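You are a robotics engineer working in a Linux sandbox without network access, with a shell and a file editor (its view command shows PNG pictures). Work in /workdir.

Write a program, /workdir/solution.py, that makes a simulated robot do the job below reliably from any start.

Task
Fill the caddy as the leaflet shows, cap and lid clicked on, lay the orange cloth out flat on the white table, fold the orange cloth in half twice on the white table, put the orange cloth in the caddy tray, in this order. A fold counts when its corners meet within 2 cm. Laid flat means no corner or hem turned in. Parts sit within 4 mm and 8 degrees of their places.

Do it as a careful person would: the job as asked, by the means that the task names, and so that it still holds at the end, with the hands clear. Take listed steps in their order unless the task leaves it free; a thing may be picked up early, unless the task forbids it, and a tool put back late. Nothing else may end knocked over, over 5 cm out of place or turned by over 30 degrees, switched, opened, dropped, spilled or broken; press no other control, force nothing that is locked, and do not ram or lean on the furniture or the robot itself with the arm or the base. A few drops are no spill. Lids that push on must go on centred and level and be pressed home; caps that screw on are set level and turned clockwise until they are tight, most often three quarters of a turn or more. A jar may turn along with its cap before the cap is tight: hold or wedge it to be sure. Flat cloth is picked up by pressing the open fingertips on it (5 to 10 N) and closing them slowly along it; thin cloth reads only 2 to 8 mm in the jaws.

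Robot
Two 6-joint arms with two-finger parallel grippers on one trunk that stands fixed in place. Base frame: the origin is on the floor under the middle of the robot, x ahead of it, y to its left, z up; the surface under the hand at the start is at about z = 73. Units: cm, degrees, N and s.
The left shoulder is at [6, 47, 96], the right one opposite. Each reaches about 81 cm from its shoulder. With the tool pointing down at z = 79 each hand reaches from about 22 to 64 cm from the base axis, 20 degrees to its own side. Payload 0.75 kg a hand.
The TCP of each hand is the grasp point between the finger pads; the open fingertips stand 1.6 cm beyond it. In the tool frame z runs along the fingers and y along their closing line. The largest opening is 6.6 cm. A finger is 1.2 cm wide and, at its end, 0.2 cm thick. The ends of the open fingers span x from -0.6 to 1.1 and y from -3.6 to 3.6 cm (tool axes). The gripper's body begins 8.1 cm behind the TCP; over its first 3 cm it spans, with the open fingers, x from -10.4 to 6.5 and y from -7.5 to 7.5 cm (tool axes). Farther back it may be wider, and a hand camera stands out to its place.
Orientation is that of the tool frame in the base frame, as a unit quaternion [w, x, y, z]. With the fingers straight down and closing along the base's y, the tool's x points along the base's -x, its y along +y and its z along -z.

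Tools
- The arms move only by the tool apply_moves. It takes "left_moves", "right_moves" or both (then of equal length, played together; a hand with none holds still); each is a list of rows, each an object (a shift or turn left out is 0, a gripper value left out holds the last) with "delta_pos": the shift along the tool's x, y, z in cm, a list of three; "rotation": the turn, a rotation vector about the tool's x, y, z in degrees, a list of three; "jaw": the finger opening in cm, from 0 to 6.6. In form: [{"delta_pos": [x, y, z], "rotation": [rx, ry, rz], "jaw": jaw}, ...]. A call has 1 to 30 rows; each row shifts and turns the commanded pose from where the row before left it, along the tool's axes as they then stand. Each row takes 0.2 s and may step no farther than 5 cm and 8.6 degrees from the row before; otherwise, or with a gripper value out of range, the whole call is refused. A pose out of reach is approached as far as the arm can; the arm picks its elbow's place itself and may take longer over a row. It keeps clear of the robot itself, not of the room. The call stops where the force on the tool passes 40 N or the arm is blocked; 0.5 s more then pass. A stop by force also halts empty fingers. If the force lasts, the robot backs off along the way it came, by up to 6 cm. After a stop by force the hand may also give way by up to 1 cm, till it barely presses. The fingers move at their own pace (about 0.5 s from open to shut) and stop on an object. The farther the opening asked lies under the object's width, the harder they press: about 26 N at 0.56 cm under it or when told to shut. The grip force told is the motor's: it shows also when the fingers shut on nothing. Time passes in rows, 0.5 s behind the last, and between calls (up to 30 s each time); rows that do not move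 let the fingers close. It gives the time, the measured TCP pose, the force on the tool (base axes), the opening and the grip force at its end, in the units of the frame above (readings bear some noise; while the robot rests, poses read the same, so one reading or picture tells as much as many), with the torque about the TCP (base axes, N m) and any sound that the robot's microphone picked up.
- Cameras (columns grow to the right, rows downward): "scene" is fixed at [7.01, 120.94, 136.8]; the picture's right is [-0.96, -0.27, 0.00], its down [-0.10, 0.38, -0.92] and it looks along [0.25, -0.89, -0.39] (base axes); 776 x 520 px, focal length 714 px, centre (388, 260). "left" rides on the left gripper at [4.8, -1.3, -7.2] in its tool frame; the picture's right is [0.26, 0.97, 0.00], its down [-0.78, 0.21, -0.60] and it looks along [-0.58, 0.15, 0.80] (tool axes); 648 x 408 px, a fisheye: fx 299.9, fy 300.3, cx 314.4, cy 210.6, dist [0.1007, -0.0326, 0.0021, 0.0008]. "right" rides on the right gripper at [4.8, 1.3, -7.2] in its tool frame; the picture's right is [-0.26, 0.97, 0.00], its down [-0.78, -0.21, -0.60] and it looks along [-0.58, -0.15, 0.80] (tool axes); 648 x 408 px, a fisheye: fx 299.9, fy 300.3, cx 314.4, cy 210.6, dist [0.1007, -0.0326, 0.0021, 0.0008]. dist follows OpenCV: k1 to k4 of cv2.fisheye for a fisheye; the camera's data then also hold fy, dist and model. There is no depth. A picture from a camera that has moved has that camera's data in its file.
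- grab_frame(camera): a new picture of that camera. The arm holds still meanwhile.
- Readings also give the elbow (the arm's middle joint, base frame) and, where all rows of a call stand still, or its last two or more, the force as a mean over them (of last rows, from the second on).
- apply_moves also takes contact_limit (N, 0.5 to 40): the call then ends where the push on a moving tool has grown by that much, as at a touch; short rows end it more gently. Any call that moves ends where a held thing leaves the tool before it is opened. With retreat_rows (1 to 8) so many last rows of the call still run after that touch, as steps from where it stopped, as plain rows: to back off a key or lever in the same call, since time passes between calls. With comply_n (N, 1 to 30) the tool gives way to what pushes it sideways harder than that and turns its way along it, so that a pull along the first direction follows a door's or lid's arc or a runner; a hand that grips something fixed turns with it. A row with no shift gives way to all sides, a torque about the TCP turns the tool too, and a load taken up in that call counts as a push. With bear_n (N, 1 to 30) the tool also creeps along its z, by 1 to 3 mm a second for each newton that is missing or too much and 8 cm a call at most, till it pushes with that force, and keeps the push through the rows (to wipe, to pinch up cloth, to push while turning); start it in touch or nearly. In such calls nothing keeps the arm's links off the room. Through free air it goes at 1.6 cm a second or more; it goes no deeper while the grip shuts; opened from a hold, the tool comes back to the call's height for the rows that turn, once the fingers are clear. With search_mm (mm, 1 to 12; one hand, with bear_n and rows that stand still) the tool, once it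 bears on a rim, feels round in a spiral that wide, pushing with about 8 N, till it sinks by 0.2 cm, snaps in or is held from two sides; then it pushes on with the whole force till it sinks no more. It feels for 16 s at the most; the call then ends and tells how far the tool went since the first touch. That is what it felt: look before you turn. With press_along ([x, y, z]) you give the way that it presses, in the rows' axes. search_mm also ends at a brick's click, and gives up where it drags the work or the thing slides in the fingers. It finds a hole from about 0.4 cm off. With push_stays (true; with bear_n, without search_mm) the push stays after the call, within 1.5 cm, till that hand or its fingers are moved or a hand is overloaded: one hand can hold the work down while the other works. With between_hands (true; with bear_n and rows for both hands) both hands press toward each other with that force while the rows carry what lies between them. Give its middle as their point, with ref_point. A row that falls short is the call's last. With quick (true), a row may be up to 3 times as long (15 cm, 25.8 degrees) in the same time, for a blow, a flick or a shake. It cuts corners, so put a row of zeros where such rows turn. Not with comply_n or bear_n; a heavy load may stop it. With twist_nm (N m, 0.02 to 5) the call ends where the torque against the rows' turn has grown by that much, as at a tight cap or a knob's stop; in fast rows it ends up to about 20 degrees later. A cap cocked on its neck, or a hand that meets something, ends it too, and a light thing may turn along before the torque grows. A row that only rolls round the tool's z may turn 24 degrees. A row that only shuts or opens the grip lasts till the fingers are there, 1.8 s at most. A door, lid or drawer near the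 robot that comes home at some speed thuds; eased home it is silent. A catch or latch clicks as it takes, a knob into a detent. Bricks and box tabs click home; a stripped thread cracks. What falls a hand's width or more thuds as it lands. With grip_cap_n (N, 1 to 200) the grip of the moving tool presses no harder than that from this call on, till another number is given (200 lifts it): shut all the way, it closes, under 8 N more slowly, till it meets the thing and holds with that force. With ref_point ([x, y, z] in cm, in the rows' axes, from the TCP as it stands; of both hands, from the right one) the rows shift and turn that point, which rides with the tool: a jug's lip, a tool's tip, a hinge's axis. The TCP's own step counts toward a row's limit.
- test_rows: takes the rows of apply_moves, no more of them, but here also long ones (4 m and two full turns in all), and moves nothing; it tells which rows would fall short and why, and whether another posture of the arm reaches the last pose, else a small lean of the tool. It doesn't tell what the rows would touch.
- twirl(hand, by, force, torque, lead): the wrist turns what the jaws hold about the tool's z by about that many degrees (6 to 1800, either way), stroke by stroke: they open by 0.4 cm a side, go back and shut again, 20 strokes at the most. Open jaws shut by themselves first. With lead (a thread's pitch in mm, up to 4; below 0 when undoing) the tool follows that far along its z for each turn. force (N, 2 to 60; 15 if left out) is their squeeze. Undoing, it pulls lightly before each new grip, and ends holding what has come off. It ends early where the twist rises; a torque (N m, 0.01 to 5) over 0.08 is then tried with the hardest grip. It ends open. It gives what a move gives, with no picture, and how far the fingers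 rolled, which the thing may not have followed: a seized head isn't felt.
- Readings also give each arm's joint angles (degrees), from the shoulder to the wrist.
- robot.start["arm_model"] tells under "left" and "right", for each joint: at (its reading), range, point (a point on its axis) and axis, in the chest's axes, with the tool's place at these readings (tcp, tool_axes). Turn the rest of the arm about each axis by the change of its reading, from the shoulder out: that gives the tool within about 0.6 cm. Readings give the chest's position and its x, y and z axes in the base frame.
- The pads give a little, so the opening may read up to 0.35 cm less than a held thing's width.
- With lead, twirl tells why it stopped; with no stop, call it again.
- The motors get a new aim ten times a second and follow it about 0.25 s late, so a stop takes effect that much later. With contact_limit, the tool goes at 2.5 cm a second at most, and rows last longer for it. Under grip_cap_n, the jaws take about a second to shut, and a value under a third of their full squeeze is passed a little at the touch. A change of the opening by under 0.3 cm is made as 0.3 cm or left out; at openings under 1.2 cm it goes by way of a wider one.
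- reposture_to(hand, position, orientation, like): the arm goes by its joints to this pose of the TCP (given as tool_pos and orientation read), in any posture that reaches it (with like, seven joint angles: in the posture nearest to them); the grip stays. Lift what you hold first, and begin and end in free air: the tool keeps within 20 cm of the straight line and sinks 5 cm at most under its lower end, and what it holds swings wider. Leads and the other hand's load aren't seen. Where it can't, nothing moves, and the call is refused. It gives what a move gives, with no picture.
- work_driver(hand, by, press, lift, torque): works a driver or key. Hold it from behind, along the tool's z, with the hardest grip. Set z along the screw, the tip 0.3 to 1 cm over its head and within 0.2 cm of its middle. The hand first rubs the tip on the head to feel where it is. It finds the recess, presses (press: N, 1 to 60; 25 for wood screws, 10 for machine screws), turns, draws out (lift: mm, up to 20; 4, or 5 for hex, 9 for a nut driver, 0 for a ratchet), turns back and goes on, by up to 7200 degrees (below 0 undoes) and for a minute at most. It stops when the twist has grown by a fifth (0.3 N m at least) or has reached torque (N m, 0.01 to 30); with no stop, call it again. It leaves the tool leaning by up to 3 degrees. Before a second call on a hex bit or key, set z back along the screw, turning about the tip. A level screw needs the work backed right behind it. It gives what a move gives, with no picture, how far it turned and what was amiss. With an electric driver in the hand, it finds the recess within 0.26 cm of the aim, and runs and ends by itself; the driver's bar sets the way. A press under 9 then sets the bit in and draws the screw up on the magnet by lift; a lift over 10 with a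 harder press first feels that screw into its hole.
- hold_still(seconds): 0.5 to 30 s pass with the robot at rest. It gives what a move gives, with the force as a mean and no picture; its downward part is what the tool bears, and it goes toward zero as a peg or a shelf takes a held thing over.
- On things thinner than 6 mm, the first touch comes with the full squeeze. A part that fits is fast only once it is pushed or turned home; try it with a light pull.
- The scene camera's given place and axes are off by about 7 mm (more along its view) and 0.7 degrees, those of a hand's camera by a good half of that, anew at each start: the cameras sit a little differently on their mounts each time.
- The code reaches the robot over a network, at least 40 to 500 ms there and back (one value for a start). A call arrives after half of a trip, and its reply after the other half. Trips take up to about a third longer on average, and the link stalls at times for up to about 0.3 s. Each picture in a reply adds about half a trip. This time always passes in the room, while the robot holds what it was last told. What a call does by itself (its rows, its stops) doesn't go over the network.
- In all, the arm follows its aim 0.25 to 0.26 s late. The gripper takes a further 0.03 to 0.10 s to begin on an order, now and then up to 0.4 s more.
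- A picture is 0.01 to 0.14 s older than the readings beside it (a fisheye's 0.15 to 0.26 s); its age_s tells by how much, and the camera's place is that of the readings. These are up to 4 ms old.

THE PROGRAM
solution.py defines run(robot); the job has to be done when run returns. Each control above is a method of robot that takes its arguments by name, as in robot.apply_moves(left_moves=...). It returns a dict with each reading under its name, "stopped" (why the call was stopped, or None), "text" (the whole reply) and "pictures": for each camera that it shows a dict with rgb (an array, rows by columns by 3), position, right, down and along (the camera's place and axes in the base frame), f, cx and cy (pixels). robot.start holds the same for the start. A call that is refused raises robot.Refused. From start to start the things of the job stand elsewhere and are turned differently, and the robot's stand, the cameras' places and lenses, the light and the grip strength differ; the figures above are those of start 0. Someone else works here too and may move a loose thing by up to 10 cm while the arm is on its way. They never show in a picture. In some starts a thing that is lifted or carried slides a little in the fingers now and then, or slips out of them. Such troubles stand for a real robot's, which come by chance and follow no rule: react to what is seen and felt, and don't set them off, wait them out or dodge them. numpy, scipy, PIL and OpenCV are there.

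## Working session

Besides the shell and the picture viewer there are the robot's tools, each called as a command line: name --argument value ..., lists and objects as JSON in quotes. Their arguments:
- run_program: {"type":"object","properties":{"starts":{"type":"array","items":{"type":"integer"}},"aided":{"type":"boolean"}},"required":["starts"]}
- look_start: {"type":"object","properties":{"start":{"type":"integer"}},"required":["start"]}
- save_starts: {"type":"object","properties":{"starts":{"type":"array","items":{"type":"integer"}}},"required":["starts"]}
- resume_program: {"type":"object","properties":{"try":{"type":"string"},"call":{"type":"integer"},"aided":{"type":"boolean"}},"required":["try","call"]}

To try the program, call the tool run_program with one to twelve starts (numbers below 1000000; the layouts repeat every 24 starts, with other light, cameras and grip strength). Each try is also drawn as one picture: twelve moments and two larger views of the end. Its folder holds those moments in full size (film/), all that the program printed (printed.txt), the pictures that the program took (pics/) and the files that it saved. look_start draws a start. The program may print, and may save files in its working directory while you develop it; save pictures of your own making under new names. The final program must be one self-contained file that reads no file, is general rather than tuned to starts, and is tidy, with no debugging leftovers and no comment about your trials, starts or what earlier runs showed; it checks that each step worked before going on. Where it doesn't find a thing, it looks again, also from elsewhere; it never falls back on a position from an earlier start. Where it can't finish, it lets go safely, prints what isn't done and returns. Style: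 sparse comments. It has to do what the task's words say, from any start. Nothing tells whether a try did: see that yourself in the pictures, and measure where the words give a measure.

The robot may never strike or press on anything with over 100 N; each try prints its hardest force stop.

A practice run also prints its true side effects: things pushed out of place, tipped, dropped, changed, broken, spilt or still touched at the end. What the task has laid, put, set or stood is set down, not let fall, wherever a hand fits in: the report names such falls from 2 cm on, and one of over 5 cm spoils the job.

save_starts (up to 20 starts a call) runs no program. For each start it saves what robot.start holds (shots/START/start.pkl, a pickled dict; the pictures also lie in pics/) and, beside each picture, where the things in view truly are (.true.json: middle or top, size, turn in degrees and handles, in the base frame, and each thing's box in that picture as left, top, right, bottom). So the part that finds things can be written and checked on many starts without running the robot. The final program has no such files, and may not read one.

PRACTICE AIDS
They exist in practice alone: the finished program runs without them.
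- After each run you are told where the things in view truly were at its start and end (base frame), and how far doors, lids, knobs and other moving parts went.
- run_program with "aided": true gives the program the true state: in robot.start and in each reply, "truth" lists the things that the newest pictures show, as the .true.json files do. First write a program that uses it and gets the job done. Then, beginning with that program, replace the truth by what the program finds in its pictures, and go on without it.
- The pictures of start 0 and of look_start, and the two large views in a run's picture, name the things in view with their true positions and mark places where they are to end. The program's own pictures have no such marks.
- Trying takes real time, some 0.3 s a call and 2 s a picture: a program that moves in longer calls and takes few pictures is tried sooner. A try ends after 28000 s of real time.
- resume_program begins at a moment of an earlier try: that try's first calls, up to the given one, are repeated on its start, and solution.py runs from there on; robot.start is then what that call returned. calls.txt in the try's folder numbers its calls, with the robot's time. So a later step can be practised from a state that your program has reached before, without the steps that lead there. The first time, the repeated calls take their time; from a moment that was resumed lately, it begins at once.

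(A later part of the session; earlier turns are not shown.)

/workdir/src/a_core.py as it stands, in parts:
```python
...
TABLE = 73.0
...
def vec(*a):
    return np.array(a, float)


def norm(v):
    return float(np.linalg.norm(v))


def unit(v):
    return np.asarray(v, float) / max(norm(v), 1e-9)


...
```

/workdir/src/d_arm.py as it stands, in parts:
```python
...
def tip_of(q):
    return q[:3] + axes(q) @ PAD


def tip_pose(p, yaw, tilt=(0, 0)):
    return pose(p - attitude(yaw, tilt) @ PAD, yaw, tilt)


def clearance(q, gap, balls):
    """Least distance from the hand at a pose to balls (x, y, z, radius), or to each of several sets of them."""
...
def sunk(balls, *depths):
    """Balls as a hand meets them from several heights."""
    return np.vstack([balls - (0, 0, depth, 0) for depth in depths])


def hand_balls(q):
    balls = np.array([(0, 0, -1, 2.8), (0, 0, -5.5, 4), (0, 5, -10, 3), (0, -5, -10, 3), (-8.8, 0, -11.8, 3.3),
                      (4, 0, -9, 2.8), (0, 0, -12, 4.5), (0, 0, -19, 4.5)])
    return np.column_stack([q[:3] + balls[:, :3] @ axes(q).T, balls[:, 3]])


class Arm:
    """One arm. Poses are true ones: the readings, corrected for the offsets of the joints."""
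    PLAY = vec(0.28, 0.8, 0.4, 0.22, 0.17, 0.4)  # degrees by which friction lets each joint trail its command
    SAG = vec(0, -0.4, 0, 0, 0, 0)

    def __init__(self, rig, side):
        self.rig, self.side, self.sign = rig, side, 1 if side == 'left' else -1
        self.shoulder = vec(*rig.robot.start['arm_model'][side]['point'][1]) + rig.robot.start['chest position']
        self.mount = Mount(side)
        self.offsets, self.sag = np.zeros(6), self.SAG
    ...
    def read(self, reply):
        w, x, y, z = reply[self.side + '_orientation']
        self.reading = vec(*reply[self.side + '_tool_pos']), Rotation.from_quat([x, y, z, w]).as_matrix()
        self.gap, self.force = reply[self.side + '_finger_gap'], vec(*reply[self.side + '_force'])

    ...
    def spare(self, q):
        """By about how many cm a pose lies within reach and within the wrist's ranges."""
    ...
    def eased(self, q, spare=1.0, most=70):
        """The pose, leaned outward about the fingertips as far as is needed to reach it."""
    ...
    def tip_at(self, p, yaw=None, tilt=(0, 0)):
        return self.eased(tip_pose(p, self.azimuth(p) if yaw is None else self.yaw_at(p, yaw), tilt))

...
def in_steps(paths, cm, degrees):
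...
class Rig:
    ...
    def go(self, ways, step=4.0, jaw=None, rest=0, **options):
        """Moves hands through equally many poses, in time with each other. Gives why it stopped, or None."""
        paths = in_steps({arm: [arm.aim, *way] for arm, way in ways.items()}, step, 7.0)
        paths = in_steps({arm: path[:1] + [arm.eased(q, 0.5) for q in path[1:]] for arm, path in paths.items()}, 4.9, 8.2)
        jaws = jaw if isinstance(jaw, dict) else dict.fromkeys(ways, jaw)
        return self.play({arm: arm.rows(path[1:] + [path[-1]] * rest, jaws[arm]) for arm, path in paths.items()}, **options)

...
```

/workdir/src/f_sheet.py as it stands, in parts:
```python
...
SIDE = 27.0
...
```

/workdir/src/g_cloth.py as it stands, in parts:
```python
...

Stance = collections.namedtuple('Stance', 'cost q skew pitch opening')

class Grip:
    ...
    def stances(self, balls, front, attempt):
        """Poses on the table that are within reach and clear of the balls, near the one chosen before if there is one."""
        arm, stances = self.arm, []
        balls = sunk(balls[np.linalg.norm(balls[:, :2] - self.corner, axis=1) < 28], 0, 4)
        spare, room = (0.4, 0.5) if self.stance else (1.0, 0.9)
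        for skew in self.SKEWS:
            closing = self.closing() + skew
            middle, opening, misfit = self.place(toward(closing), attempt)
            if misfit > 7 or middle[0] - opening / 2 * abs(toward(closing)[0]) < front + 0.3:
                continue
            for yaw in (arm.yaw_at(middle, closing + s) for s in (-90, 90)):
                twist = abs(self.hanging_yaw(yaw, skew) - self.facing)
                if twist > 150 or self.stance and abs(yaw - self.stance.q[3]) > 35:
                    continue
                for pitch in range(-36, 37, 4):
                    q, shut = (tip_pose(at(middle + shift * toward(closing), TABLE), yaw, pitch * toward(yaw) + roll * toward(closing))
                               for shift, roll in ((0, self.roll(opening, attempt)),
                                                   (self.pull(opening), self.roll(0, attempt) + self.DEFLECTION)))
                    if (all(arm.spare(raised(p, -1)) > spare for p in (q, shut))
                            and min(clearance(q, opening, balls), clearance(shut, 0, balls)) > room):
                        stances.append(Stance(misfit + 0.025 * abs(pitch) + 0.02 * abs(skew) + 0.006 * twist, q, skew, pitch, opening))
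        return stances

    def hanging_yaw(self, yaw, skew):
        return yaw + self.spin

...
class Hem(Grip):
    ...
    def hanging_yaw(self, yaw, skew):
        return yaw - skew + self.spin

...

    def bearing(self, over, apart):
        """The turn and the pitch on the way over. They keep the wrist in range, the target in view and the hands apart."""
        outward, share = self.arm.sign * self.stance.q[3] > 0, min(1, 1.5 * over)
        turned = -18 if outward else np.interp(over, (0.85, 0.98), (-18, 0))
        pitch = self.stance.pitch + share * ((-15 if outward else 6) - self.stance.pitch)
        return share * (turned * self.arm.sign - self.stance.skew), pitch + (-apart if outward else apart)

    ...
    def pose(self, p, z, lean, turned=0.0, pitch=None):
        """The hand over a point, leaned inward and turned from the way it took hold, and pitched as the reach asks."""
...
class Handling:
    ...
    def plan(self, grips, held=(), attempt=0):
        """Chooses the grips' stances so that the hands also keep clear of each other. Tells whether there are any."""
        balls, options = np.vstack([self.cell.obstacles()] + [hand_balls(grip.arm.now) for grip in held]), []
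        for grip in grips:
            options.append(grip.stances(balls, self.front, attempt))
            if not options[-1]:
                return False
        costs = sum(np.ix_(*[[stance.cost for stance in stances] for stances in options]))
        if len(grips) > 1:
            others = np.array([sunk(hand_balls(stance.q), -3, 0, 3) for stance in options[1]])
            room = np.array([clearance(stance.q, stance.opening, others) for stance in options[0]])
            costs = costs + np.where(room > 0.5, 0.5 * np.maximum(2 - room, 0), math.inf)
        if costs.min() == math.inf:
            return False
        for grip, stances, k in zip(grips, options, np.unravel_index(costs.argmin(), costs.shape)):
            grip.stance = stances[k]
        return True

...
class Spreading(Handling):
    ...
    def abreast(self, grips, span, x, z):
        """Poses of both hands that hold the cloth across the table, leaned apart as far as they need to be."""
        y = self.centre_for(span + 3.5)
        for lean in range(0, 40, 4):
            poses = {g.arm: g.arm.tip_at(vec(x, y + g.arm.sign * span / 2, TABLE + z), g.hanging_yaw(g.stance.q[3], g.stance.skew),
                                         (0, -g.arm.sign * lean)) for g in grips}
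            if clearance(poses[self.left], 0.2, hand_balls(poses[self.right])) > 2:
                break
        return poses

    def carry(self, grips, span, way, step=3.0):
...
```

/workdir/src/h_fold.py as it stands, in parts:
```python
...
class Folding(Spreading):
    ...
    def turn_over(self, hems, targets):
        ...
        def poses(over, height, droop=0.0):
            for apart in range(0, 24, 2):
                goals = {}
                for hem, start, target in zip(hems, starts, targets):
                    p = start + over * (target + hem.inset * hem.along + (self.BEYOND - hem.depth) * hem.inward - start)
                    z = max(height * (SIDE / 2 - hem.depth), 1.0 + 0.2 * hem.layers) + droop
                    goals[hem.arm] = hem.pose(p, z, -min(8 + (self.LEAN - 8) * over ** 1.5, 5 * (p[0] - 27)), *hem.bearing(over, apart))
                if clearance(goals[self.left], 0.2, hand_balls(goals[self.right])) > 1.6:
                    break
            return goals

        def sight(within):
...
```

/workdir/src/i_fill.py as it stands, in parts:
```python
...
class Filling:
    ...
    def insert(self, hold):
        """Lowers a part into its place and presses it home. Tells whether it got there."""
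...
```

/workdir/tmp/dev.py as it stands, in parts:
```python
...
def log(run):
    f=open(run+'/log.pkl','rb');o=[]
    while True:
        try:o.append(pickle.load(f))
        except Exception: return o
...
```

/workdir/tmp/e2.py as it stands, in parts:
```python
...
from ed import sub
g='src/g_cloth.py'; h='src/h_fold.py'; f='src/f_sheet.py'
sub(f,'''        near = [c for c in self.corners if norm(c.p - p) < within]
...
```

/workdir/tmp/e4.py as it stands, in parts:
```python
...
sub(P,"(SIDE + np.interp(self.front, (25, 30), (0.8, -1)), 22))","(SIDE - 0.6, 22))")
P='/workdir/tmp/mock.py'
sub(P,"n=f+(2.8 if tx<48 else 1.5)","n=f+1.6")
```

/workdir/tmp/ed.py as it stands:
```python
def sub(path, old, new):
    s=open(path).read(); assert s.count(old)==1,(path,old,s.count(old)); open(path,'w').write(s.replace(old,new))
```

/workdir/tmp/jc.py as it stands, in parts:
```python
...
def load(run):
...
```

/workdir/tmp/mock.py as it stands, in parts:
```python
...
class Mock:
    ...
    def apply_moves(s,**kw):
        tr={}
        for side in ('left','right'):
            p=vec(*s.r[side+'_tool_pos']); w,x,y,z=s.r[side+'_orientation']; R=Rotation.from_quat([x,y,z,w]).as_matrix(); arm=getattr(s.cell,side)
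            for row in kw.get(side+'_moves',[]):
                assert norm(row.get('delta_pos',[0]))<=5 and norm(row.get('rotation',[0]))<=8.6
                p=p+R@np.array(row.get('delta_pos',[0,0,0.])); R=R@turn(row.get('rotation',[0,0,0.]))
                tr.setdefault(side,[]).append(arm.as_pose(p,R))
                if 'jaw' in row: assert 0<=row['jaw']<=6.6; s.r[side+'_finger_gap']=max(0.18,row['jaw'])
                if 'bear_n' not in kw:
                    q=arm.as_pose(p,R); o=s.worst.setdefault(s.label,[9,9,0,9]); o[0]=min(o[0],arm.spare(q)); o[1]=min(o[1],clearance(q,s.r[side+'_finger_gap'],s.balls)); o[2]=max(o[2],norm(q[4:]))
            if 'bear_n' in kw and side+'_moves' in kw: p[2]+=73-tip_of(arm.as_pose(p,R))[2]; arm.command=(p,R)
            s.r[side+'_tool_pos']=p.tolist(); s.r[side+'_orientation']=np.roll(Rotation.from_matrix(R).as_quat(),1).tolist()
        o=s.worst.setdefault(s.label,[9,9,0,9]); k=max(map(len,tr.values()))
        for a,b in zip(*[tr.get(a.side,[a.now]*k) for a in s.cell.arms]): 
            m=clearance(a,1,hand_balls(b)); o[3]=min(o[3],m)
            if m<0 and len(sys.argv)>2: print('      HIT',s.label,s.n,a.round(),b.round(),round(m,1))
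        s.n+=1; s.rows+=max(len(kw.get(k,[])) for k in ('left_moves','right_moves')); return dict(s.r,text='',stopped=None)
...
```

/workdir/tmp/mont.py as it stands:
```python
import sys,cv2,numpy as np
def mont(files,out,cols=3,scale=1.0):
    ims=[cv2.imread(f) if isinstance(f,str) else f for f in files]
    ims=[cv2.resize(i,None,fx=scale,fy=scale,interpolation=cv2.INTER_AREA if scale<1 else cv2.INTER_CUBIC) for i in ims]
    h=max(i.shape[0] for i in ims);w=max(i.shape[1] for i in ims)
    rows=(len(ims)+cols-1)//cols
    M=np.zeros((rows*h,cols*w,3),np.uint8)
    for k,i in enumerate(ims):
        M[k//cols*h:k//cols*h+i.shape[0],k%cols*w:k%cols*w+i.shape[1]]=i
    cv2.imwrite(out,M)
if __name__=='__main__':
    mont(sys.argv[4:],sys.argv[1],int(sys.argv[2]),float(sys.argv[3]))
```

```bash
cd /workdir && cat > tmp/q2.py <<'E'
from dev import *
for run,st in (('041_start0','runs/041_start0/state109.pkl'),('040_start0','runs/040_start0/state104.pkl')):
    st=pickle.load(open(st,'rb')); arms={}
    for side in ('left','right'):
        a=object.__new__(Arm); vars(a).update(st['arms'][side]); arms[side]=a
    for n,name,kw,r,t in log('runs/'+run):
        if name=='apply_moves':
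            for a in arms.values(): a.read(r)
            l,rr=arms['left'].now,arms['right'].now
            c=clearance(l,1,hand_balls(rr)); c2=clearance(rr,1,hand_balls(l))
            if c<1.5: print(run,n,round(c,1),round(c2,1),arms['left'].force.round(),arms['right'].force.round(),l[3:].round(),rr[3:].round())
E
PYTHONPATH=tmp python tmp/q2.py; sed -n 1,140p src/e_cell.py
```

```text
# ---------------------------------------------------------------- the work place

BENCH = (16.5, 83.0)  # front edge and top of the robot's own stand


class Cell(Rig):
    """The arms, and the caddy by which their readings are corrected."""

    def __init__(self, robot):
        super().__init__(robot)
        self.caddy, self.parts, self.fixtures = None, make_parts(), []
        self.views = [arm.placed(View(robot.start['pictures'][arm.side])) for arm in self.arms]

    def home(self, arm):
        return pose(arm.shoulder + vec(25, -3 * arm.sign, 4), 0)

    def park(self, *arms):
        ways = {arm: [raised(arm.aim, max(0, 92 - arm.aim[2])), self.home(arm)]
                for arm in arms if norm(arm.aim - self.home(arm)) > 3}
        if ways:
            self.go(ways, step=4.8)

    def look_from(self, arm, q, jaw=6.6):
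        """A picture from high up, with the other arm out of the way."""
        self.park(*[other for other in self.arms if other is not arm and abs(other.now[1] - q[1]) < 45])
        arm.fly(raised(arm.aim, max(0, 92 - arm.aim[2])), arm.eased(q), jaw=jaw)
        return arm.look()

    def facing(self, arm, p, target):
        """A pose at p that has the target in the open part of the picture."""
        yaw = arm.azimuth(p) + np.clip(wrap(heading(target - p) - arm.azimuth(p)), -150, 150)
        lean = math.degrees(math.atan2(norm((target - p)[:2]) + 4.8, p[2] + 7.2 - target[2])) - 20
        return pose(p, yaw, np.clip(lean, -15, 45) * toward(yaw))

    def adjust(self, views):
        """Fits the caddy's place and the offsets of all joints to views that were each placed by the caddy."""
        caddy, rows = self.caddy, views[0].grey.shape[0]
        usual = [np.linalg.inv(arm.levers(arm.shoulder + vec(42, 0, -8), attitude(0))) for arm in self.arms]

        def place(x):
            caddy.origin, caddy.R = at(x, TABLE), turn([0, 0, x[2]])
            errors = x[3:].reshape(-1, 6)
            for arm, to_joints, error in zip(self.arms, usual, errors):
                arm.offsets = to_joints @ error
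            for view, error in zip(views, errors[2:]):
                view.arm.reckon(view, error)

        def edges(x):
            place(x)
            kept, signs = zip(*map(caddy.edges_seen, views))

            def image(x):
                place(x)
                return np.concatenate([view.pixels(caddy.world(caddy.pairs[keep])) + (0, k * rows)
                                       for k, (view, keep) in enumerate(zip(views, kept))])

            return np.concatenate(signs), image

        x = np.r_[caddy.origin[:2], caddy.yaw, np.zeros(12), np.ravel([view.arm.error_in(view) for view in views])]
        prior = np.r_[x[:3], 0 * x[3:]], np.r_[9, 9, 20, ([0.2] * 3 + [2] * 3) * 2, ([0.1] * 3 + [0.15] * 3) * len(views)]
        x, share, _ = fit_edges(np.vstack([view.grey for view in views]), edges, x, prior, (3, 5, 4, 3, 2, 2), 5)
        place(x)
        self.fit_note = share, x
        return share > 0.7 and np.abs(x[15:]).max() < 0.6

    def sight(self, view, used):
        """Adds a view to those that the calibration rests on, if it shows the caddy."""
        caddy = self.caddy or Caddy.guess(view)
        share, count = caddy.locate(view.arm.reckon(view), 1.5 if used and view.arm is self.left else 3, 3.5, 8)
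        if share > 0.65 and count > 80:
            self.caddy = caddy
            used.append(view)
            return self.adjust(used)
        return False

    def calibrate(self):
        for y in (-25, -40, -12):
            self.caddy, used = None, []
            if y != -25 or not self.sight(self.views[1], used):
                self.views.append(self.look_from(self.right, pose(vec(32, y, 108), 0)))
                if not self.sight(self.views[-1], used):
                    continue
            middle, good = self.caddy.world([2, 0, 0]), []
            for arm, p in ((self.right, middle + vec(-17, -11, 31)), (self.right, middle + vec(-8, 0, 21)),
                           (self.right, middle + vec(-17, 19, 29)), (self.left, vec(30, max(middle[1] + 22, -8), 102))):
                self.views.append(self.look_from(arm, self.facing(arm, p, middle)))
                good.append(self.sight(self.views[-1], used))
            if good[-1] and len(used) > 3:
                for view in self.views:
                    view.arm.reckon(view)
                return
        raise Trouble('the cameras could not be set by the caddy')

    def set_caddy(self, caddy):
        self.caddy = caddy
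        for part in self.parts:
            if part.placed:
                part.base = caddy.place_of(part, part.seat)

    def find_caddy(self, arm, hold=None):
        """Looks for the caddy from high up, wherever it stands now."""
        middle = self.caddy.world([2, 0, 0])
        for offset in ((-15, 0, 31), (-15, 12, 33), (-15, -12, 33)):
            view = self.look_from(arm, self.facing(arm, middle + offset, middle), None if hold else 6.6)
            if hold:
                hold.part.hide(view, *hold.world())
            seen = Caddy.guess(view).seen_in(view, 3, 2.5, 8)
            if seen and seen.share > 0.55:
                return self.set_caddy(Caddy(seen.origin, seen.yaw))
        raise Trouble('the caddy was not found')

    def free_table(self, views):
        """Front, back, right and left bound of the bare table beside the caddy. What lies beyond is kept clear of."""
        right = self.caddy.world([(x, Caddy.HALF, 0) for x in (-Caddy.HALF, Caddy.END)])[:, 1].max()
        xs, ys = np.arange(19, 80, 0.25), np.arange(right + 2, 45, 0.5)
        grid = np.dstack([*np.meshgrid(xs, ys, indexing='ij'), np.full((len(xs), len(ys)), TABLE)])
        steps, green, printed = [], False, False
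        for view in views:
            px = view.pixels(grid)
            hue, saturation, value = np.moveaxis(sample(view.hsv, px, cv2.INTER_NEAREST), -1, 0)
            seen = ndimage.binary_erosion(view.sees(px), iterations=3, border_value=1)
            plain = seen & ~ndimage.binary_dilation(saturation > 0.3, iterations=6)
            shade = np.log(sample(view.rgb, px) + 10)
            steps.append(np.where(plain, np.abs(np.roll(shade, 2, 0) - np.roll(shade, -2, 0)).max(-1), np.nan))
            green = green | seen & (np.abs(hue - 75) < 30) & (saturation > 0.3)
            printed = printed | plain & (value < 0.7 * ndimage.maximum_filter(value, (7, 1)))
        step = np.ma.median(np.ma.masked_invalid(np.hstack(steps)[3:80]), 1).filled(0)
        lines = (step == ndimage.maximum_filter1d(step, 9)) & (step >= 0.5 * (step.max() + np.median(step)))
        self.room_note = step
        front = xs[3:80][lines].max() + 1.2
        back = grid[printed & (grid[..., 0] > front + 36), 0].min(initial=80) - 3
        labels, _ = ndimage.label(ndimage.binary_opening(green, iterations=2) & (grid[..., 0] < back) & (grid[..., 0] > front))
        large = (labels > 0) & (np.bincount(labels.ravel())[labels] > 200) & (grid[..., 1] > right + 20)
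        left = grid[large, 1].min(initial=45)
        self.fixtures += [(back + 1 + z / 2, y, TABLE + z, 1) for y in np.arange(right - 20, 40, 2) for z in range(0, 27, 2)]
        self.fixtures += [(x, left + 2 + z / 2, TABLE + z, 2) for x in np.arange(front + 12, back, 2) for z in range(0, 8, 2)]
        return front, back, right, left
Traceback (most recent call last):
  File "/workdir/tmp/q2.py", line 1, in <module>
    from dev import *
  File "/workdir/tmp/dev.py", line 3, in <module>
    from mont import mont
  File "/workdir/tmp/mont.py", line 1, in <module>
    import sys,cv2,numpy as np
ModuleNotFoundError: No module named 'cv2'
```

```bash
cd /workdir && python tmp/q2.py
```

```text
041_start0 96 0.7 1.5 [0. 1. 0.] [1. 0. 1.] [-54.   3.   2.] [56.  8.  5.]
041_start0 97 0.2 1.0 [-2.  1.  1.] [-5. -4.  5.] [-54.   3.   3.] [56.  8.  4.]
041_start0 98 -0.0 0.6 [-4.  2. 10.] [-5. -5.  9.] [-54.   4.   2.] [56.  8.  5.]
041_start0 99 1.4 1.8 [-5.  2.  9.] [-6. -2. 10.] [-54.   4.   2.] [56.  8.  5.]
041_start0 102 -0.7 0.6 [ 0. -1.  1.] [-0.  0.  2.] [-124.   -7.   -5.] [111.  -3.  -1.]
041_start0 103 -0.6 0.7 [-2.  2.  1.] [ 0. -2.  5.] [-124.   -8.   -4.] [111.  -3.  -1.]
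041_start0 104 -0.9 0.4 [-3.  2. 11.] [-1. -2. 13.] [-124.   -7.   -5.] [111.  -3.  -1.]
041_start0 105 0.9 2.1 [ 4. -3.  8.] [4. 3. 8.] [-124.   -7.   -5.] [111.  -3.  -1.]
041_start0 120 -1.0 -1.0 [ 2. -3. -2.] [ 3.  6. -1.] [-88.  18.  -7.] [92. 17.  7.]
041_start0 123 -1.1 -1.1 [ 1. 10.  2.] [ 1. -9.  1.] [-86.  22.  -6.] [90. 22.  7.]
041_start0 126 -1.6 -1.4 [ 2. 12.  5.] [  1. -10.  -2.] [-85.  19.  -7.] [90. 17.  6.]
041_start0 127 -1.6 -1.4 [-0. 21. -1.] [  1. -17.  -3.] [-87.  17.  -6.] [91. 14.  6.]
041_start0 128 -1.6 -1.4 [-2. 24.  7.] [  1. -19.  -5.] [-87.  18.  -7.] [91. 14.  5.]
041_start0 129 -1.7 -1.4 [-3. 23. 12.] [  3. -18. -10.] [-87.  18.  -8.] [91. 14.  4.]
041_start0 131 -1.6 -1.4 [ 0. 20.  3.] [  3. -18.  -8.] [-87.   0.  -8.] [90. -1.  4.]
041_start0 133 -1.2 -1.4 [-2.  2.  2.] [0. 0. 1.] [-119.   -9.   -8.] [122.  -5.   1.]
041_start0 134 -2.3 -2.5 [-4.  5.  8.] [ 0. -1. 12.] [-122.   -9.  -10.] [123.  -6.   2.]
041_start0 135 -2.3 -2.5 [-4.  6. 10.] [ 1. -1. 10.] [-122.   -9.  -10.] [123.  -6.   2.]
041_start0 136 0.2 -0.4 [ 3. -3.  7.] [4. 4. 8.] [-120.   -9.  -11.] [124.  -5.   2.]
041_start0 137 0.8 0.4 [ 2. -2. -2.] [ 2.  3. -2.] [-121.  -11.   -9.] [124.  -7.   0.]
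041_start0 139 -0.4 -0.3 [ 4. -3. -2.] [ 3.  4. -1.] [-88.   0.  -8.] [92. -0.  7.]
040_start0 96 0.9 1.6 [0. 1. 0.] [1. 0. 1.] [-54.   3.   2.] [56.  8.  5.]
040_start0 97 0.5 1.2 [ 1. -1.  1.] [-0.  0.  4.] [-54.   3.   2.] [56.  8.  4.]
040_start0 98 0.2 0.9 [-3.  1. 10.] [-4. -4.  8.] [-54.   4.   2.] [56.  8.  5.]
040_start0 100 1.5 2.0 [-5.  2.  8.] [-6. -4.  9.] [-54.   4.   2.] [57.  8.  5.]
040_start0 115 -0.5 -0.5 [ 2. -3. -2.] [ 3.  4. -1.] [-88.  18.  -7.] [92. 17.  8.]
040_start0 118 -1.3 -1.5 [2. 2. 2.] [ 0. -1.  1.] [-88.  22.  -8.] [91. 22.  8.]
040_start0 121 -1.3 -1.4 [3. 6. 1.] [-1. -7.  1.] [-87.  21.  -6.] [92. 17.  7.]
040_start0 122 -1.4 -1.6 [-3.  7.  1.] [ 1. -2.  0.] [-88.  17.  -8.] [92. 12.  8.]
040_start0 124 -1.4 -1.6 [0. 8. 0.] [-1. -9.  1.] [-88.  17.  -7.] [92. 12.  8.]
040_start0 125 -1.2 -1.3 [-0. -1. -2.] [ 0.  0. -3.] [-88.  17.  -8.] [92. 12.  7.]
040_start0 127 -1.4 -2.1 [ 0. -1.  1.] [-1.  0.  1.] [-123.   -7.   -5.] [126.  -2.  -2.]
040_start0 128 -1.7 -2.4 [-2.  3.  1.] [ 0. -3. 13.] [-124.   -8.   -6.] [127.  -4.  -2.]
040_start0 129 -1.7 -2.4 [-2.  3. 11.] [ 0. -1.  7.] [-124.   -8.   -6.] [127.  -4.  -2.]
040_start0 131 0.7 0.1 [ 3. -2.  8.] [ 4.  3. 10.] [-124.   -7.   -6.] [127.  -3.  -1.]
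040_start0 134 0.4 0.4 [ 3. -2. -2.] [ 2.  4. -2.] [-88.   0.  -8.] [92. -0.  7.]
040_start0 168 0.6 1.0 [ 3. -4. -2.] [ 3.  7. -2.] [ 79.  14. -19.] [-66.   9.  21.]
040_start0 171 1.0 1.6 [ 2. -5. -2.] [ 3.  6. -1.] [ 79.  18. -20.] [-65.  12.  23.]
040_start0 174 1.2 0.2 [-2.  3.  1.] [1. 2. 1.] [ 79.  13. -18.] [-64.  14.  23.]
040_start0 175 1.0 0.4 [-0. -1.  3.] [-2.  0.  6.] [ 79.   8. -18.] [-65.   9.  21.]
040_start0 177 1.2 0.7 [-0. -1.  4.] [-0.  1.  8.] [ 79.   8. -18.] [-65.  10.  22.]
040_start0 180 -1.1 -1.5 [-1.  3.  1.] [-2. -2. -0.] [ 62. -13. -15.] [-49.  -3.  -3.]
040_start0 181 -0.7 -1.2 [-3.  2.  7.] [-2.  0. 20.] [ 62. -13. -17.] [-48.  -4.  -2.]
040_start0 182 -0.7 -1.3 [-3.  3. 10.] [0. 0. 8.] [ 62. -13. -17.] [-48.  -4.  -3.]
```

```bash
cd /workdir && cat > tmp/e3.py <<'E'
import sys; sys.path.insert(0,'tmp')
from ed import sub
g='src/g_cloth.py'; h='src/h_fold.py'; d='src/d_arm.py'
sub(d,'''class Arm:
    """One arm.''','''def parted(poses, room):
    """The poses of both hands, leaned apart about their fingertips as far as is needed to leave room between them."""
    if len(poses) < 2:
        return poses
    a, b = poses.values()
    inward = unit((b - a)[:2])
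    for lean in range(0, 32, 2):
        pair = [tip_pose(tip_of(q), q[3], q[4:] + way * lean * inward) for q, way in ((a, 1), (b, -1))]
        if clearance(pair[0], 1, hand_balls(pair[1])) > room:
            break
    return dict(zip(poses, pair))


class Arm:
    """One arm.''')
sub(d,'''        paths = in_steps({arm: path[:1] + [arm.eased(q, 0.5) for q in path[1:]] for arm, path in paths.items()}, 4.9, 8.2)
''','''        steps = [parted(dict(zip(paths, poses)), 0) for poses in list(zip(*paths.values()))[1:]]
        paths = in_steps({arm: [arm.aim] + [arm.eased(poses[arm], 0.5) for poses in steps] for arm in ways}, 4.9, 8.2)
''')
sub(g,"'cost q skew pitch opening'","'cost q shut skew pitch opening'")
sub(g,"0.006 * twist, q, skew, pitch, opening))","0.006 * twist,\n                                              q, shut, skew, pitch, opening))")
sub(g,'''            others = np.array([sunk(hand_balls(stance.q), -3, 0, 3) for stance in options[1]])
            room = np.array([clearance(stance.q, stance.opening, others) for stance in options[0]])
''','''            opened = np.array([sunk(hand_balls(stance.q), -3, 0, 3) for stance in options[1]])
            shut = np.array([hand_balls(stance.shut) for stance in options[1]])
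            room = np.array([np.minimum(clearance(stance.q, stance.opening, opened), clearance(stance.shut, 0, shut))
                             for stance in options[0]])
''')
sub(g,'''        for lean in range(0, 40, 4):
            poses = {g.arm: g.arm.tip_at(vec(x, y + g.arm.sign * span / 2, TABLE + z), g.hanging_yaw(g.stance.q[3], g.stance.skew),
                                         (0, -g.arm.sign * lean)) for g in grips}
            if clearance(poses[self.left], 0.2, hand_balls(poses[self.right])) > 2:
                break
        return poses
''','''        return parted({g.arm: g.arm.tip_at(vec(x, y + g.arm.sign * span / 2, TABLE + z), g.hanging_yaw(g.stance.q[3], g.stance.skew))
                       for g in grips}, 2)
''')
sub(g,'''    def bearing(self, over, apart):''','''    def bearing(self, over):''')
sub(g,"They keep the wrist in range, the target in view and the hands apart.","They keep the wrist in range and the target in view.")
sub(g,", pitch + (-apart if outward else apart)",", pitch")
sub(h,'''            for apart in range(0, 24, 2):
                goals = {}
                for hem, start, target in zip(hems, starts, targets):
                    p = start + over * (target + hem.inset * hem.along + (self.BEYOND - hem.depth) * hem.inward - start)
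                    z = max(height * (SIDE / 2 - hem.depth), 1.0 + 0.2 * hem.layers) + droop
                    goals[hem.arm] = hem.pose(p, z, -min(8 + (self.LEAN - 8) * over ** 1.5, 5 * (p[0] - 27)), *hem.bearing(over, apart))
                if clearance(goals[self.left], 0.2, hand_balls(goals[self.right])) > 1.6:
                    break
            return goals
''','''            goals = {}
            for hem, start, target in zip(hems, starts, targets):
                p = start + over * (target + hem.inset * hem.along + (self.BEYOND - hem.depth) * hem.inward - start)
                z = max(height * (SIDE / 2 - hem.depth), 1.0 + 0.2 * hem.layers) + droop
                goals[hem.arm] = hem.pose(p, z, -min(8 + (self.LEAN - 8) * over ** 1.5, 5 * (p[0] - 27)), *hem.bearing(over))
            return parted(goals, 0.7)
''')
E
python tmp/e3.py; python tmp/mock.py 2 2>&1 | grep -v wipe0 | cut -c1-300
```

```text
tray 45.3 -20 y 9.5
   tri ['Pl y-46 s0 p0', 'Pr y58 s-75 p36'] [array([49., 36.]), array([30., 18.])] 46
   square ['Hl y-89 s0 p0', 'Hr y90 s0 p12'] [array([27., 23.]), array([27., -4.])] 0
   flat True True
    slide [38.8  2.5] 10 -90
    True True
    True True ['Hl y-89 s0 p0', 'Hr y80 s-10 p28', 'Hl y89 s0 p-16', 'Hr y-100 s-10 p-24', 'Hr y90 s0 p8']
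    {'': [6.1, 9.0, 1.2, 9.0], 'survey': [1.0, 4.7, 23.1, 1.8], 'tri': [1.2, 2.4, 36.0, 2.3], 'square': [1.5, 1.3, 15.0, 1.9], 'tidy': [1.0, 2.1, 16.5, 2.0], 'fold1': [0.4, -0.9, 29.1, 1.5], 'slide': [3.8, 5.5, 12.0, 9.0], 'fold2': [1.1, -0.6, 26.2, 0.8], 'stow': [1.0, 3.6, 28.7, 9.0]} 844 4
tray 45.3 -25 y 4.5
   tri ['Pl y-46 s0 p0', 'Pr y-76 s-30 p-32'] [array([49., 31.]), array([30., 13.])] 46
   square ['Hl y-89 s0 p0', 'Hr y90 s0 p12'] [array([27., 18.]), array([27., -9.])] 0
   flat True True
    slide [38.8  0. ] 10 -90
    True True
    True True ['Hl y-89 s0 p4', 'Hr y90 s0 p20', 'Hl y90 s0 p-24', 'Hr y-100 s-10 p-16', 'Hr y90 s0 p0']
    {'': [6.1, 9.0, 1.2, 9.0], 'survey': [0.7, 4.7, 23.2, 2.0], 'tri': [0.7, 1.8, 36.0, 4.1], 'square': [1.2, 1.5, 13.4, 2.2], 'tidy': [1.2, 2.1, 16.5, 2.0], 'fold1': [1.2, -0.8, 22.8, 1.5], 'slide': [4.7, 5.5, 12.0, 9.0], 'fold2': [0.8, -0.6, 28.2, 0.6], 'stow': [1.0, 3.5, 28.7, 9.0]} 854 4
tray 45.3 -40 y 1.0
   tri ['Pl y46 s0 p0', 'Pr y46 s0 p0'] [array([30.,  1.]), array([ 49., -17.])] -46
   square ['Hl y-89 s0 p0', 'Hr y90 s0 p12'] [array([27., 15.]), array([ 27., -12.])] 0
   flat True True
    slide [38.8  0. ] 10 -90
    True True
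    True True ['Hl y-89 s0 p12', 'Hr y90 s0 p12', 'Hl y90 s0 p-24', 'Hr y-100 s-10 p-16', 'Hr y90 s0 p0']
    {'': [6.1, 9.0, 1.2, 9.0], 'survey': [0.8, 4.7, 23.4, 2.1], 'tri': [1.2, 3.5, 17.0, 3.1], 'square': [2.5, 1.4, 13.4, 1.8], 'tidy': [1.0, 2.2, 16.5, 2.1], 'fold1': [1.3, -0.7, 22.8, 1.5], 'slide': [4.7, 5.5, 12.0, 9.0], 'fold2': [0.8, -0.6, 28.2, 0.8], 'stow': [1.0, 3.6, 28.7, 9.0]} 848 4
tray 50.3 -25 y 4.5
   tri ['Pl y-46 s0 p0', 'Pr y-91 s-45 p-32'] [array([54., 31.]), array([35., 13.])] 46
   square ['Hl y-89 s0 p0', 'Hr y90 s0 p12'] [array([32., 18.]), array([32., -9.])] 0
   flat True True
    slide [41.  0.] 10 -90
    True True
    True True ['Hl y-89 s0 p16', 'Hr y60 s-30 p24', 'Hl y109 s20 p-20', 'Hr y-110 s-20 p-20', 'Hr y90 s0 p4']
    {'': [6.1, 9.0, 1.2, 9.0], 'survey': [0.9, 6.2, 27.2, 2.1], 'tri': [0.9, 0.6, 36.0, 5.3], 'square': [0.9, 4.3, 15.0, 2.2], 'tidy': [0.8, 2.0, 20.4, 3.5], 'fold1': [-1.9, 0.1, 36.0, 1.3], 'slide': [3.3, 9.0, 12.4, 9.0], 'fold2': [1.0, 1.0, 28.2, 1.0], 'stow': [0.8, 3.5, 28.7, 9.0]} 941 4
tray 50.3 -30 y 1.0
   tri ['Pl y-46 s0 p0', 'Pr y-76 s-30 p-24'] [array([54., 26.]), array([35.,  8.])] 46
   square ['Hl y-89 s0 p0', 'Hr y90 s0 p12'] [array([32., 15.]), array([ 32., -12.])] 0
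   flat True True
    slide [41.  0.] 10 -90
    True True
    True True ['Hl y-89 s0 p28', 'Hr y80 s-10 p24', 'Hl y109 s20 p-20', 'Hr y-110 s-20 p-20', 'Hr y90 s0 p4']
    {'': [6.1, 9.0, 1.2, 9.0], 'survey': [0.9, 6.1, 27.2, 2.0], 'tri': [0.9, 2.2, 28.0, 4.0], 'square': [0.5, 4.8, 13.4, 2.1], 'tidy': [0.7, 3.4, 12.6, 2.6], 'fold1': [0.9, 2.2, 29.1, 1.3], 'slide': [3.3, 9.0, 12.8, 9.0], 'fold2': [1.1, 1.1, 36.2, 0.7], 'stow': [0.7, 3.4, 28.7, 9.0]} 870 4
```

```bash
cd /workdir && cat exp/g1.py; cat tmp/sm.py; sed -i 's/^            if .bear_n. in kw and side/            if 0: pass\n&/' tmp/mock.py; python - <<'E'
import re
s=open('/workdir/tmp/mock.py').read()
s=s.replace("            if 0: pass\n","").replace("o[2]=max(o[2],norm(q[4:]))\n","o[2]=max(o[2],norm(q[4:]))\n                    if arm.spare(q)<-0.3: print('      REACH',s.label,s.n,side,q.round(),round(arm.spare(q),1))\n")
open('/workdir/tmp/mock.py','w').write(s)
E
python tmp/mock.py 0 2>&1 | grep REACH | head
```

```text
def run(robot):
    robot = Logged(robot)
    import traceback
    try:
        c = Cell(robot)
        c.calibrate()
        sh, x = c.fit_note
        note('caddy', c.caddy.origin[:2], c.caddy.yaw, sh, x[3:15].round(1), np.abs(x[15:]).max())
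        try:
            Filling(c).fill(); note(robot.n, 'FILLED', robot.last['time'])
        except Exception:
            note(traceback.format_exc()); c.right.jaw(6.6); c.park(*c.arms); clear_parts(c)
        w = Watched(c); w.LIMIT = 9; w.PICS = ('hang', 'top', 'down')
        w.finish()
        c.right.go(c.right.viewing(c.caddy.origin, 30, 0), jaw=6.6, rest=1); c.right.look()
        note('END', c.caddy.local(cloth(robot)[0]).ravel(), spread_of(robot))
    except Exception:
        note(traceback.format_exc())
import sys,re,glob
run=sys.argv[1]
for d in sorted(glob.glob('runs/%s_start*'%run), key=lambda d:int(d.split('start')[-1])):
    if len(sys.argv)>2 and d.split('start')[-1] not in sys.argv[2:]: continue
    out=[]
    for l in open(d+'/notes.txt'):
        w=l.split()
        if not w: continue
        if w[0]=='VARIANT': out.append(l.strip()[8:])
        elif 'SURVEY' in l:
            m=re.search(r'SURVEY (\d+) area ([\d.]+)( open ([\d.]+))?',l); out.append('\n  #%s[%s] %s'%(m.group(1),w[0],m.group(4) or m.group(2)))
            m=re.search(r'stray ([\d.]+)',l)
            if m: out.append('s'+m.group(1))
        elif len(w)>1 and w[1] in('Hem','Pinch'): out.append('%s%s%s:%s'%(w[1][0],w[2],w[3] if w[3]!='0' else '',w[-1]))
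        elif 'taut' in l: out.append('T%.0f'%float(w[2]))
        elif w[0] in('FLAT','FOLD1','FOLD2','END','SHAKE'): out.append(l.strip())
        elif 'no plan' in l: out.append('NOPLAN')
        elif 'repin' in l: out.append('rp')
        elif 'STOP' in l: out.append('!'+('reach' if 'reach' in l else 'left' if 'left the tool' in l else 'force' if 'force' in l else l[10:40]))
        elif 'Error' in l or 'Trouble' in l: out.append(l.strip())
    print(d.split('/')[1], re.sub(r'\n  #',' |#',' '.join(out)))
      REACH fold1 26 left [ 32.  15.  76. -90.  23. -18.] -1.3
      REACH fold1 26 left [ 32.  16.  76. -90.  16. -18.] -1.9
```

```bash
cd /workdir && cat src/i_fill.py
```

```text
# ---------------------------------------------------------------- filling the caddy

class Hold:
    """A part in a hand: its base and its axis in the tool frame."""

    def __init__(self, arm, part):
        q = arm.now
        self.arm, self.part, self.pitch = arm, part, norm(q[4:])
        part.foot = part.hidden = 0.0
        self.base, self.axis = (part.base - q[:3]) @ axes(q) * [1, 0, 1], unit(UP @ axes(q) * [1, 0, 1])

    def world(self):
        q = self.arm.now
        return q[:3] + axes(q) @ self.base, axes(q) @ self.axis

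    def pose(self, base, yaw, up=UP):
        """The hand's pose that stands the part on a point."""
        R = attitude(yaw, self.pitch * toward(yaw))
        R = Rotation.align_vectors([up], [R @ self.axis])[0].as_matrix() @ R
        return self.arm.as_pose(base - R @ self.base, R)

    def measure(self, view, hidden=0.0):
        """Follows the part if it has shifted in the fingers. hidden: how deep it is in its socket."""
        q, bands = self.arm.now, self.part.shown(hidden)
        best = self.part.fit(view, *self.world(), [0.15, 0.1, 0.15, 0.7, 1, 0.1], axes(q), bands)
        trial, least = best, max(best[2] + 0.1, 0.55)
        for _ in range(3 if best[2] < 0.88 else 0):
            trial = self.part.fit(view, *trial[:2], [0.3, 0.1, 0.5, 1, 5, 0.1], axes(q), bands)
            if trial[2] > least:
                best, least = trial, trial[2]
        old = self.base, self.axis
        if best[2] > 0.55:
            self.base, self.axis = (best[0] - q[:3]) @ axes(q), best[1] @ axes(q)
        note('     in hand %.2f' % best[2], self.base - old[0], np.degrees(self.axis - old[1]).round(1))
        return best[2] > 0.55

    def kept(self):
        return abs(self.arm.gap - 2 * self.part.radius + 0.1) < 0.5


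class Filling:
    def __init__(self, cell):
        self.cell, self.left, self.right = cell, cell.left, cell.right

    def on_table(self, base):
        return 20 < base[0] < self.cell.caddy.origin[0] + 19 and abs(base[1]) < 62

    def seek(self, part, views):
        found = part.find(views, self.on_table)
        part.base = part.base if found is None else found
        return found is not None

    def search(self, part):
        """Looks for a part from above, first where it was last seen."""
        spots = [vec(36, y) for y in (-30, -8, 14, -46)]
        if part.base is not None:
            spots.insert(0, part.base[:2])
        views, part.base = [], None
        for spot in spots:
            arm = self.left if spot[1] > -2 else self.right
            views.append(self.cell.look_from(arm, arm.viewing(at(spot, TABLE), 36, arm.azimuth(spot))))
            if self.seek(part, views):
                note(self.cell.robot.n, '  found', part.name, part.base)
                return
        raise Trouble('the %s was not found' % part.name)

    def best_yaw(self, arm, pose_for, gap, balls, around=165, least=0.8):
        """The yaw at which the hand has most room to come straight down to a pose, or None."""
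        best = (0.2, None)
        azimuth = arm.azimuth(pose_for(0))
        for off in np.linspace(-around, around, 23):
            q = pose_for(azimuth + off)
            spare = min(arm.spare(q), arm.spare(raised(q, 4)))
            if spare > least:
                room = min(clearance(raised(q, z), gap, balls) for z in (0, 2.5, 5, 8))
                best = max(best, (min(room, 2) + 0.1 * min(spare, 3) - 0.002 * abs(off), azimuth + off), key=lambda b: b[0])
        return best[1]

    def placing_yaw(self, arm, part, goal, pose_for, least):
        balls = self.cell.obstacles(part)
        balls = balls[np.linalg.norm(balls[:, :2] - goal[:2], axis=1) > 3.1]
        return self.best_yaw(arm, pose_for, 2 * part.radius + 1.4, balls, 66, least)

    def plan_grasp(self, arm, part, goal):
        """A grasp from which the part can also be stood on the goal, or None."""
        balls = self.cell.obstacles(part)
        for pitch in range(8, 39, 3):
            def grasp(yaw, base=part.base):
                return tip_pose(base + part.grip * UP, yaw, pitch * toward(yaw))

            if self.placing_yaw(arm, part, goal, lambda yaw: grasp(yaw, goal), 2.0) is not None:
                yaw = self.best_yaw(arm, grasp, part.opening, balls)
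                if yaw is not None:
                    return grasp(yaw)
        return None

    def travel(self, arm, q, part=None, **options):
        """Goes to a pose above everything on the way. A held part is carried no higher than need be."""
        high = TABLE + 14.5
        if part:
            balls, path = self.cell.obstacles(part), np.linspace(arm.tip, tip_of(q), 20)
            near = np.linalg.norm(balls[:, None, :2] - path[:, :2], axis=2).min(1) - balls[:, 3] < 6
            high = min(high, (balls[near, 2] + balls[near, 3]).max(initial=TABLE + 4) + 2.5) + part.grip
        return arm.fly(raised(arm.aim, max(0, high - arm.tip[2])), raised(q, max(0, high - tip_of(q)[2])), q, **options)

    def let_go(self, arm, part):
        arm.go(raised(arm.aim, 0.2), jaw=2 * part.radius + 1.4, rest=2)
        arm.creep(raised(arm.now, part.height - part.grip + 2.5), 1.5, False)

    def pick(self, arm, part, q):
        """Grips a part. Gives the hold, or None if the grasp has to be planned anew."""
        expected, over = part.base, part.height - part.grip + 2.5
        self.cell.park(*[other for other in self.cell.arms if other is not arm])
        self.travel(arm, q + np.r_[-2 * toward(q[3]), over + 1.5, 0, 0, 0], jaw=part.opening)
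        if not self.seek(part, [arm.look()]):
            note(self.cell.robot.n, '  NOT SEEN', part.name)
            return self.search(part)
        note(self.cell.robot.n, '  pick', arm.side, part.name, q.round(), 'seen', part.base - expected)
        if norm(part.base - expected) > 2.5:
            return None
        q[:3] += part.base - expected
        arm.go(raised(q, over))
        wait = max(0.3, 1.5 - part.grip)
        for _ in range(2):
            arm.settle(raised(q, wait), 0.3, 2)
            view = arm.look()
            base, _, share = max((part.fit(view, part.base + 0.3 * at(toward(q[3]), 0) * k, UP, [0.5, 0.5, 0.25, 0.1, 0.1, 0.1])
                                  for k in (0, -1, 1)), key=lambda fit: fit[2])
            note('     close %.2f' % share, base - part.base, 'miss', base + part.grip * UP - arm.tip)
            if share < 0.4:
                arm.go(raised(q, over))
                return None
            q[:3] += base - part.base
            part.base = base
            if norm((tip_of(q) - arm.tip)[:2]) < 0.6 and share > 0.7:
                break
        arm.settle(q, 0.2, 2 if part.grip > 1.5 else 1)
        arm.jaw(0, rest=2)
        if part.foot:
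            self.cell.fixtures.append((*part.base[:2], TABLE + 0.8, 2.4))
        hold = Hold(arm, part)
        note('     gap', arm.gap, hold.base, hold.axis)
        if not hold.kept():
            self.let_go(arm, part)
            return None
        arm.creep(raised(arm.now, 3.5), 1.0, False)
        return hold

    def sight_caddy(self, hold, slack):
        view = hold.arm.look()
        hold.measure(view)
        hold.part.hide(view, *hold.world())
        placed, clear = [part for part in self.cell.parts if part.placed], view.clear
        for part in placed:
            part.hide(view, part.base, UP, max(0, Caddy.SOCKETS[part.socket][4] - part.seat))
        seen = self.cell.caddy.seen_in(view, slack, 0.7)
        if hold.part.name == 'cap' and not (seen and seen.share > 0.7):
            view.clear, caddy = clear, self.cell.caddy
            base, _, share = placed[-1].fit(view, placed[-1].base, UP, [slack / 2, slack / 2, 0.1, 0.1, 0.1, 0.1])
            note('    by spray', share, base - placed[-1].base)
            if share > 0.6:
                seen = Caddy(caddy.origin, caddy.yaw)
                seen.origin, seen.R, seen.share, seen.count = caddy.origin + base - placed[-1].base, caddy.R, share, 0
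        if seen:
            self.cell.set_caddy(seen)
            note(self.cell.robot.n, '    caddy %.2f' % seen.share, seen.count, seen.origin, turn_of(seen.R), 'off', self.off(hold),
                 np.degrees(hold.world()[1] @ seen.R)[:2].round(1))
        return seen is not None and seen.share > 0.55

    def off(self, hold):
        """How far a held part is from its seat, in the caddy's axes."""
        return (hold.world()[0] - self.cell.caddy.place_of(hold.part, hold.part.seat)) @ self.cell.caddy.R

    def bring(self, hold):
        """Carries a part to above its place. Gives the yaw of the hand, or None if the part is lost."""
        arm, part, cell = hold.arm, hold.part, self.cell
        for _ in range(3):
            seat = cell.caddy.place_of(part, part.seat)
            yaw = self.placing_yaw(arm, part, seat, lambda yaw: hold.pose(seat, yaw), 0.5)
            if yaw is None:
                raise Trouble('the place of the %s is out of reach' % part.name)
            note('  bring', part.name, 'yaw', yaw, 'pitch', hold.pitch)
            self.travel(arm, hold.pose(cell.caddy.place_of(part, part.entry + 3.5), yaw), part)
            if not hold.kept():
                return None
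            if self.sight_caddy(hold, 1.5):
                return yaw
            note('  CADDY NOT SEEN')
            cell.find_caddy(arm, hold)
        raise Trouble('the caddy could not be made out')

    def insert(self, hold):
        """Lowers a part into its place and presses it home. Tells whether it got there."""
        arm, part, cell = hold.arm, hold.part, self.cell
        depth, clicks = part.entry - part.seat, part.name != part.socket
        short = max(depth - 1.3, 0.1)

        def above(height):
            return hold.pose(cell.caddy.place_of(part, part.seat + height), yaw, cell.caddy.R[:, 2])

        def inside():
            return self.off(hold)[2] < short + 0.45 + 0.17 * min(attempt, 2) and norm(self.off(hold)[:2]) < 0.9 and hold.kept()

        def state(label):
            note(cell.robot.n, '    ', label, self.off(hold), np.degrees(hold.world()[1])[:2].round(1), arm.gap, arm.force.round(),
                 [l[-20:] for l in cell.heard.split('\n') if l.startswith('heard') or 'first touch' in l])

        yaw = None
        for attempt in range(6):
            yaw = self.bring(hold) if yaw is None else yaw
            if yaw is None:
                return False
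            arm.settle(above(depth + 1.0), 0.3, 2)
            if not hold.kept():
                return False
            if not self.sight_caddy(hold, 0.4):
                yaw = None
                continue
            if norm(self.off(hold)[:2]) > 0.5:
                arm.settle(above(depth + 1.0), 0.2, 2)
                self.sight_caddy(hold, 0.4)
            arm.settle(above(depth + 0.4), 0.1)
            state('poised')
            cell.clicked = False
            arm.creep(above(short), 0.3, False)
            state('lowered')
            if not inside() and not cell.clicked:
                if not arm.press(9, rest=4, search_mm=3 + attempt // 2):
                    arm.unload()
                state('searched')
            if inside() and not clicks and self.off(hold)[2] > 0.6:
                arm.creep(raised(arm.now, 0.1 - self.off(hold)[2]), 0.5, False)
                state('seated')
            elif inside() and clicks and not cell.clicked:
                arm.creep(raised(arm.now, -0.9 - self.off(hold)[2]), 0.3, False)
                state('pushed')
                arm.unload()
            if inside() and not cell.clicked:
                hold.measure(arm.look(), 0 if clicks else depth - self.off(hold)[2])
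                state('checked')
            if cell.clicked or self.off(hold)[2] < 1.2 and inside():
                self.let_go(arm, part)
                return (not clicks or cell.clicked or self.press_home(part, above(0))) and self.seated(part)
            arm.creep(raised(arm.now, depth + 1.3 - self.off(hold)[2]), 0.8, False)
        raise Trouble('the %s would not go into its place' % part.name)

    def seated(self, part):
        """Whether the hand's camera shows a part upright in its place."""
        seat = self.cell.caddy.place_of(part, part.seat)
        hidden = part.entry - part.seat if part.name == part.socket else 0
        base, axis, share = part.fit(self.right.look(), seat, UP, [0.4, 0.4, 0.3, 1.5, 1.5, 0.1], bands=part.shown(hidden))
        note(self.cell.robot.n, '    SEATED %.2f' % share, base - seat, np.degrees(axis[:2]))
        return share > 0.5 and norm(base - seat) < 1.2

    def press_home(self, part, q):
        """Presses on top of a lid or cap with both fingertips. Tells whether it clicked."""
        arm = self.right
        top = tip_pose(self.cell.caddy.place_of(part, part.seat + part.height), q[3], q[4:])
        arm.go(raised(top, 2.5), jaw=1.2 * part.radius, rest=1)
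        arm.settle(raised(top, 1.1), 0.2)
        arm.creep(raised(top, -0.5), 0.4, False)
        if not self.cell.clicked:
            arm.press(28, rest=5)
        note(self.cell.robot.n, '    pressed home', self.cell.clicked, arm.tip - tip_of(top))
        arm.unload()
        arm.creep(raised(arm.now, 3), 1.5, False)
        return self.cell.clicked

    def relay(self, part):
        """The left hand brings a part within the right hand's reach."""
        balls, arm = self.cell.obstacles(part), self.left
        spots = [vec(x, y, TABLE) for x in range(30, 42, 2) for y in range(-10, 2, 2)]
        spot = max(spots, key=lambda p: min(7, (np.linalg.norm(balls[:, :2] - p[:2], axis=1) - balls[:, 3]).min())
                   - 0.05 * norm(p - vec(32, -5, TABLE)))
        q = self.plan_grasp(arm, part, spot)
        note('  relay', part.name, spot, q)
        if q is None:
            raise Trouble('the %s is out of reach' % part.name)
        hold = self.pick(arm, part, q)
        if not hold:
            return
        yaw = self.best_yaw(arm, lambda yaw: hold.pose(spot, yaw), part.opening, balls)
        self.travel(arm, hold.pose(spot + 3 * UP, yaw), part)
        if hold.kept():
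            hold.measure(arm.look())
            arm.settle(hold.pose(spot + 0.7 * UP, yaw), 1, 1)
            arm.creep(hold.pose(spot - 0.4 * UP, yaw), 0.4, False)
            note('  relayed', hold.world())
            self.let_go(arm, part)
        part.base = at(hold.world()[0], TABLE)

    def put(self, part):
        for _ in range(7):
            q = self.plan_grasp(self.right, part, self.cell.caddy.place_of(part, part.seat))
            if q is None:
                self.relay(part)
                continue
            hold = self.pick(self.right, part, q)
            if hold and self.insert(hold):
                part.base, part.placed = self.cell.caddy.place_of(part, part.seat), True
                return
            if hold:
                note(self.cell.robot.n, '  LOST', part.name, self.right.tip)
                part.base = at(self.right.tip, TABLE)
                self.search(part)
        raise Trouble('the %s could not be taken' % part.name)

    def fill(self):
        for part in self.cell.parts:
            self.seek(part, self.cell.views)
        for part in self.cell.parts:
            if part.base is None:
                self.search(part)
        for part in self.cell.parts:
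            self.put(part)
```

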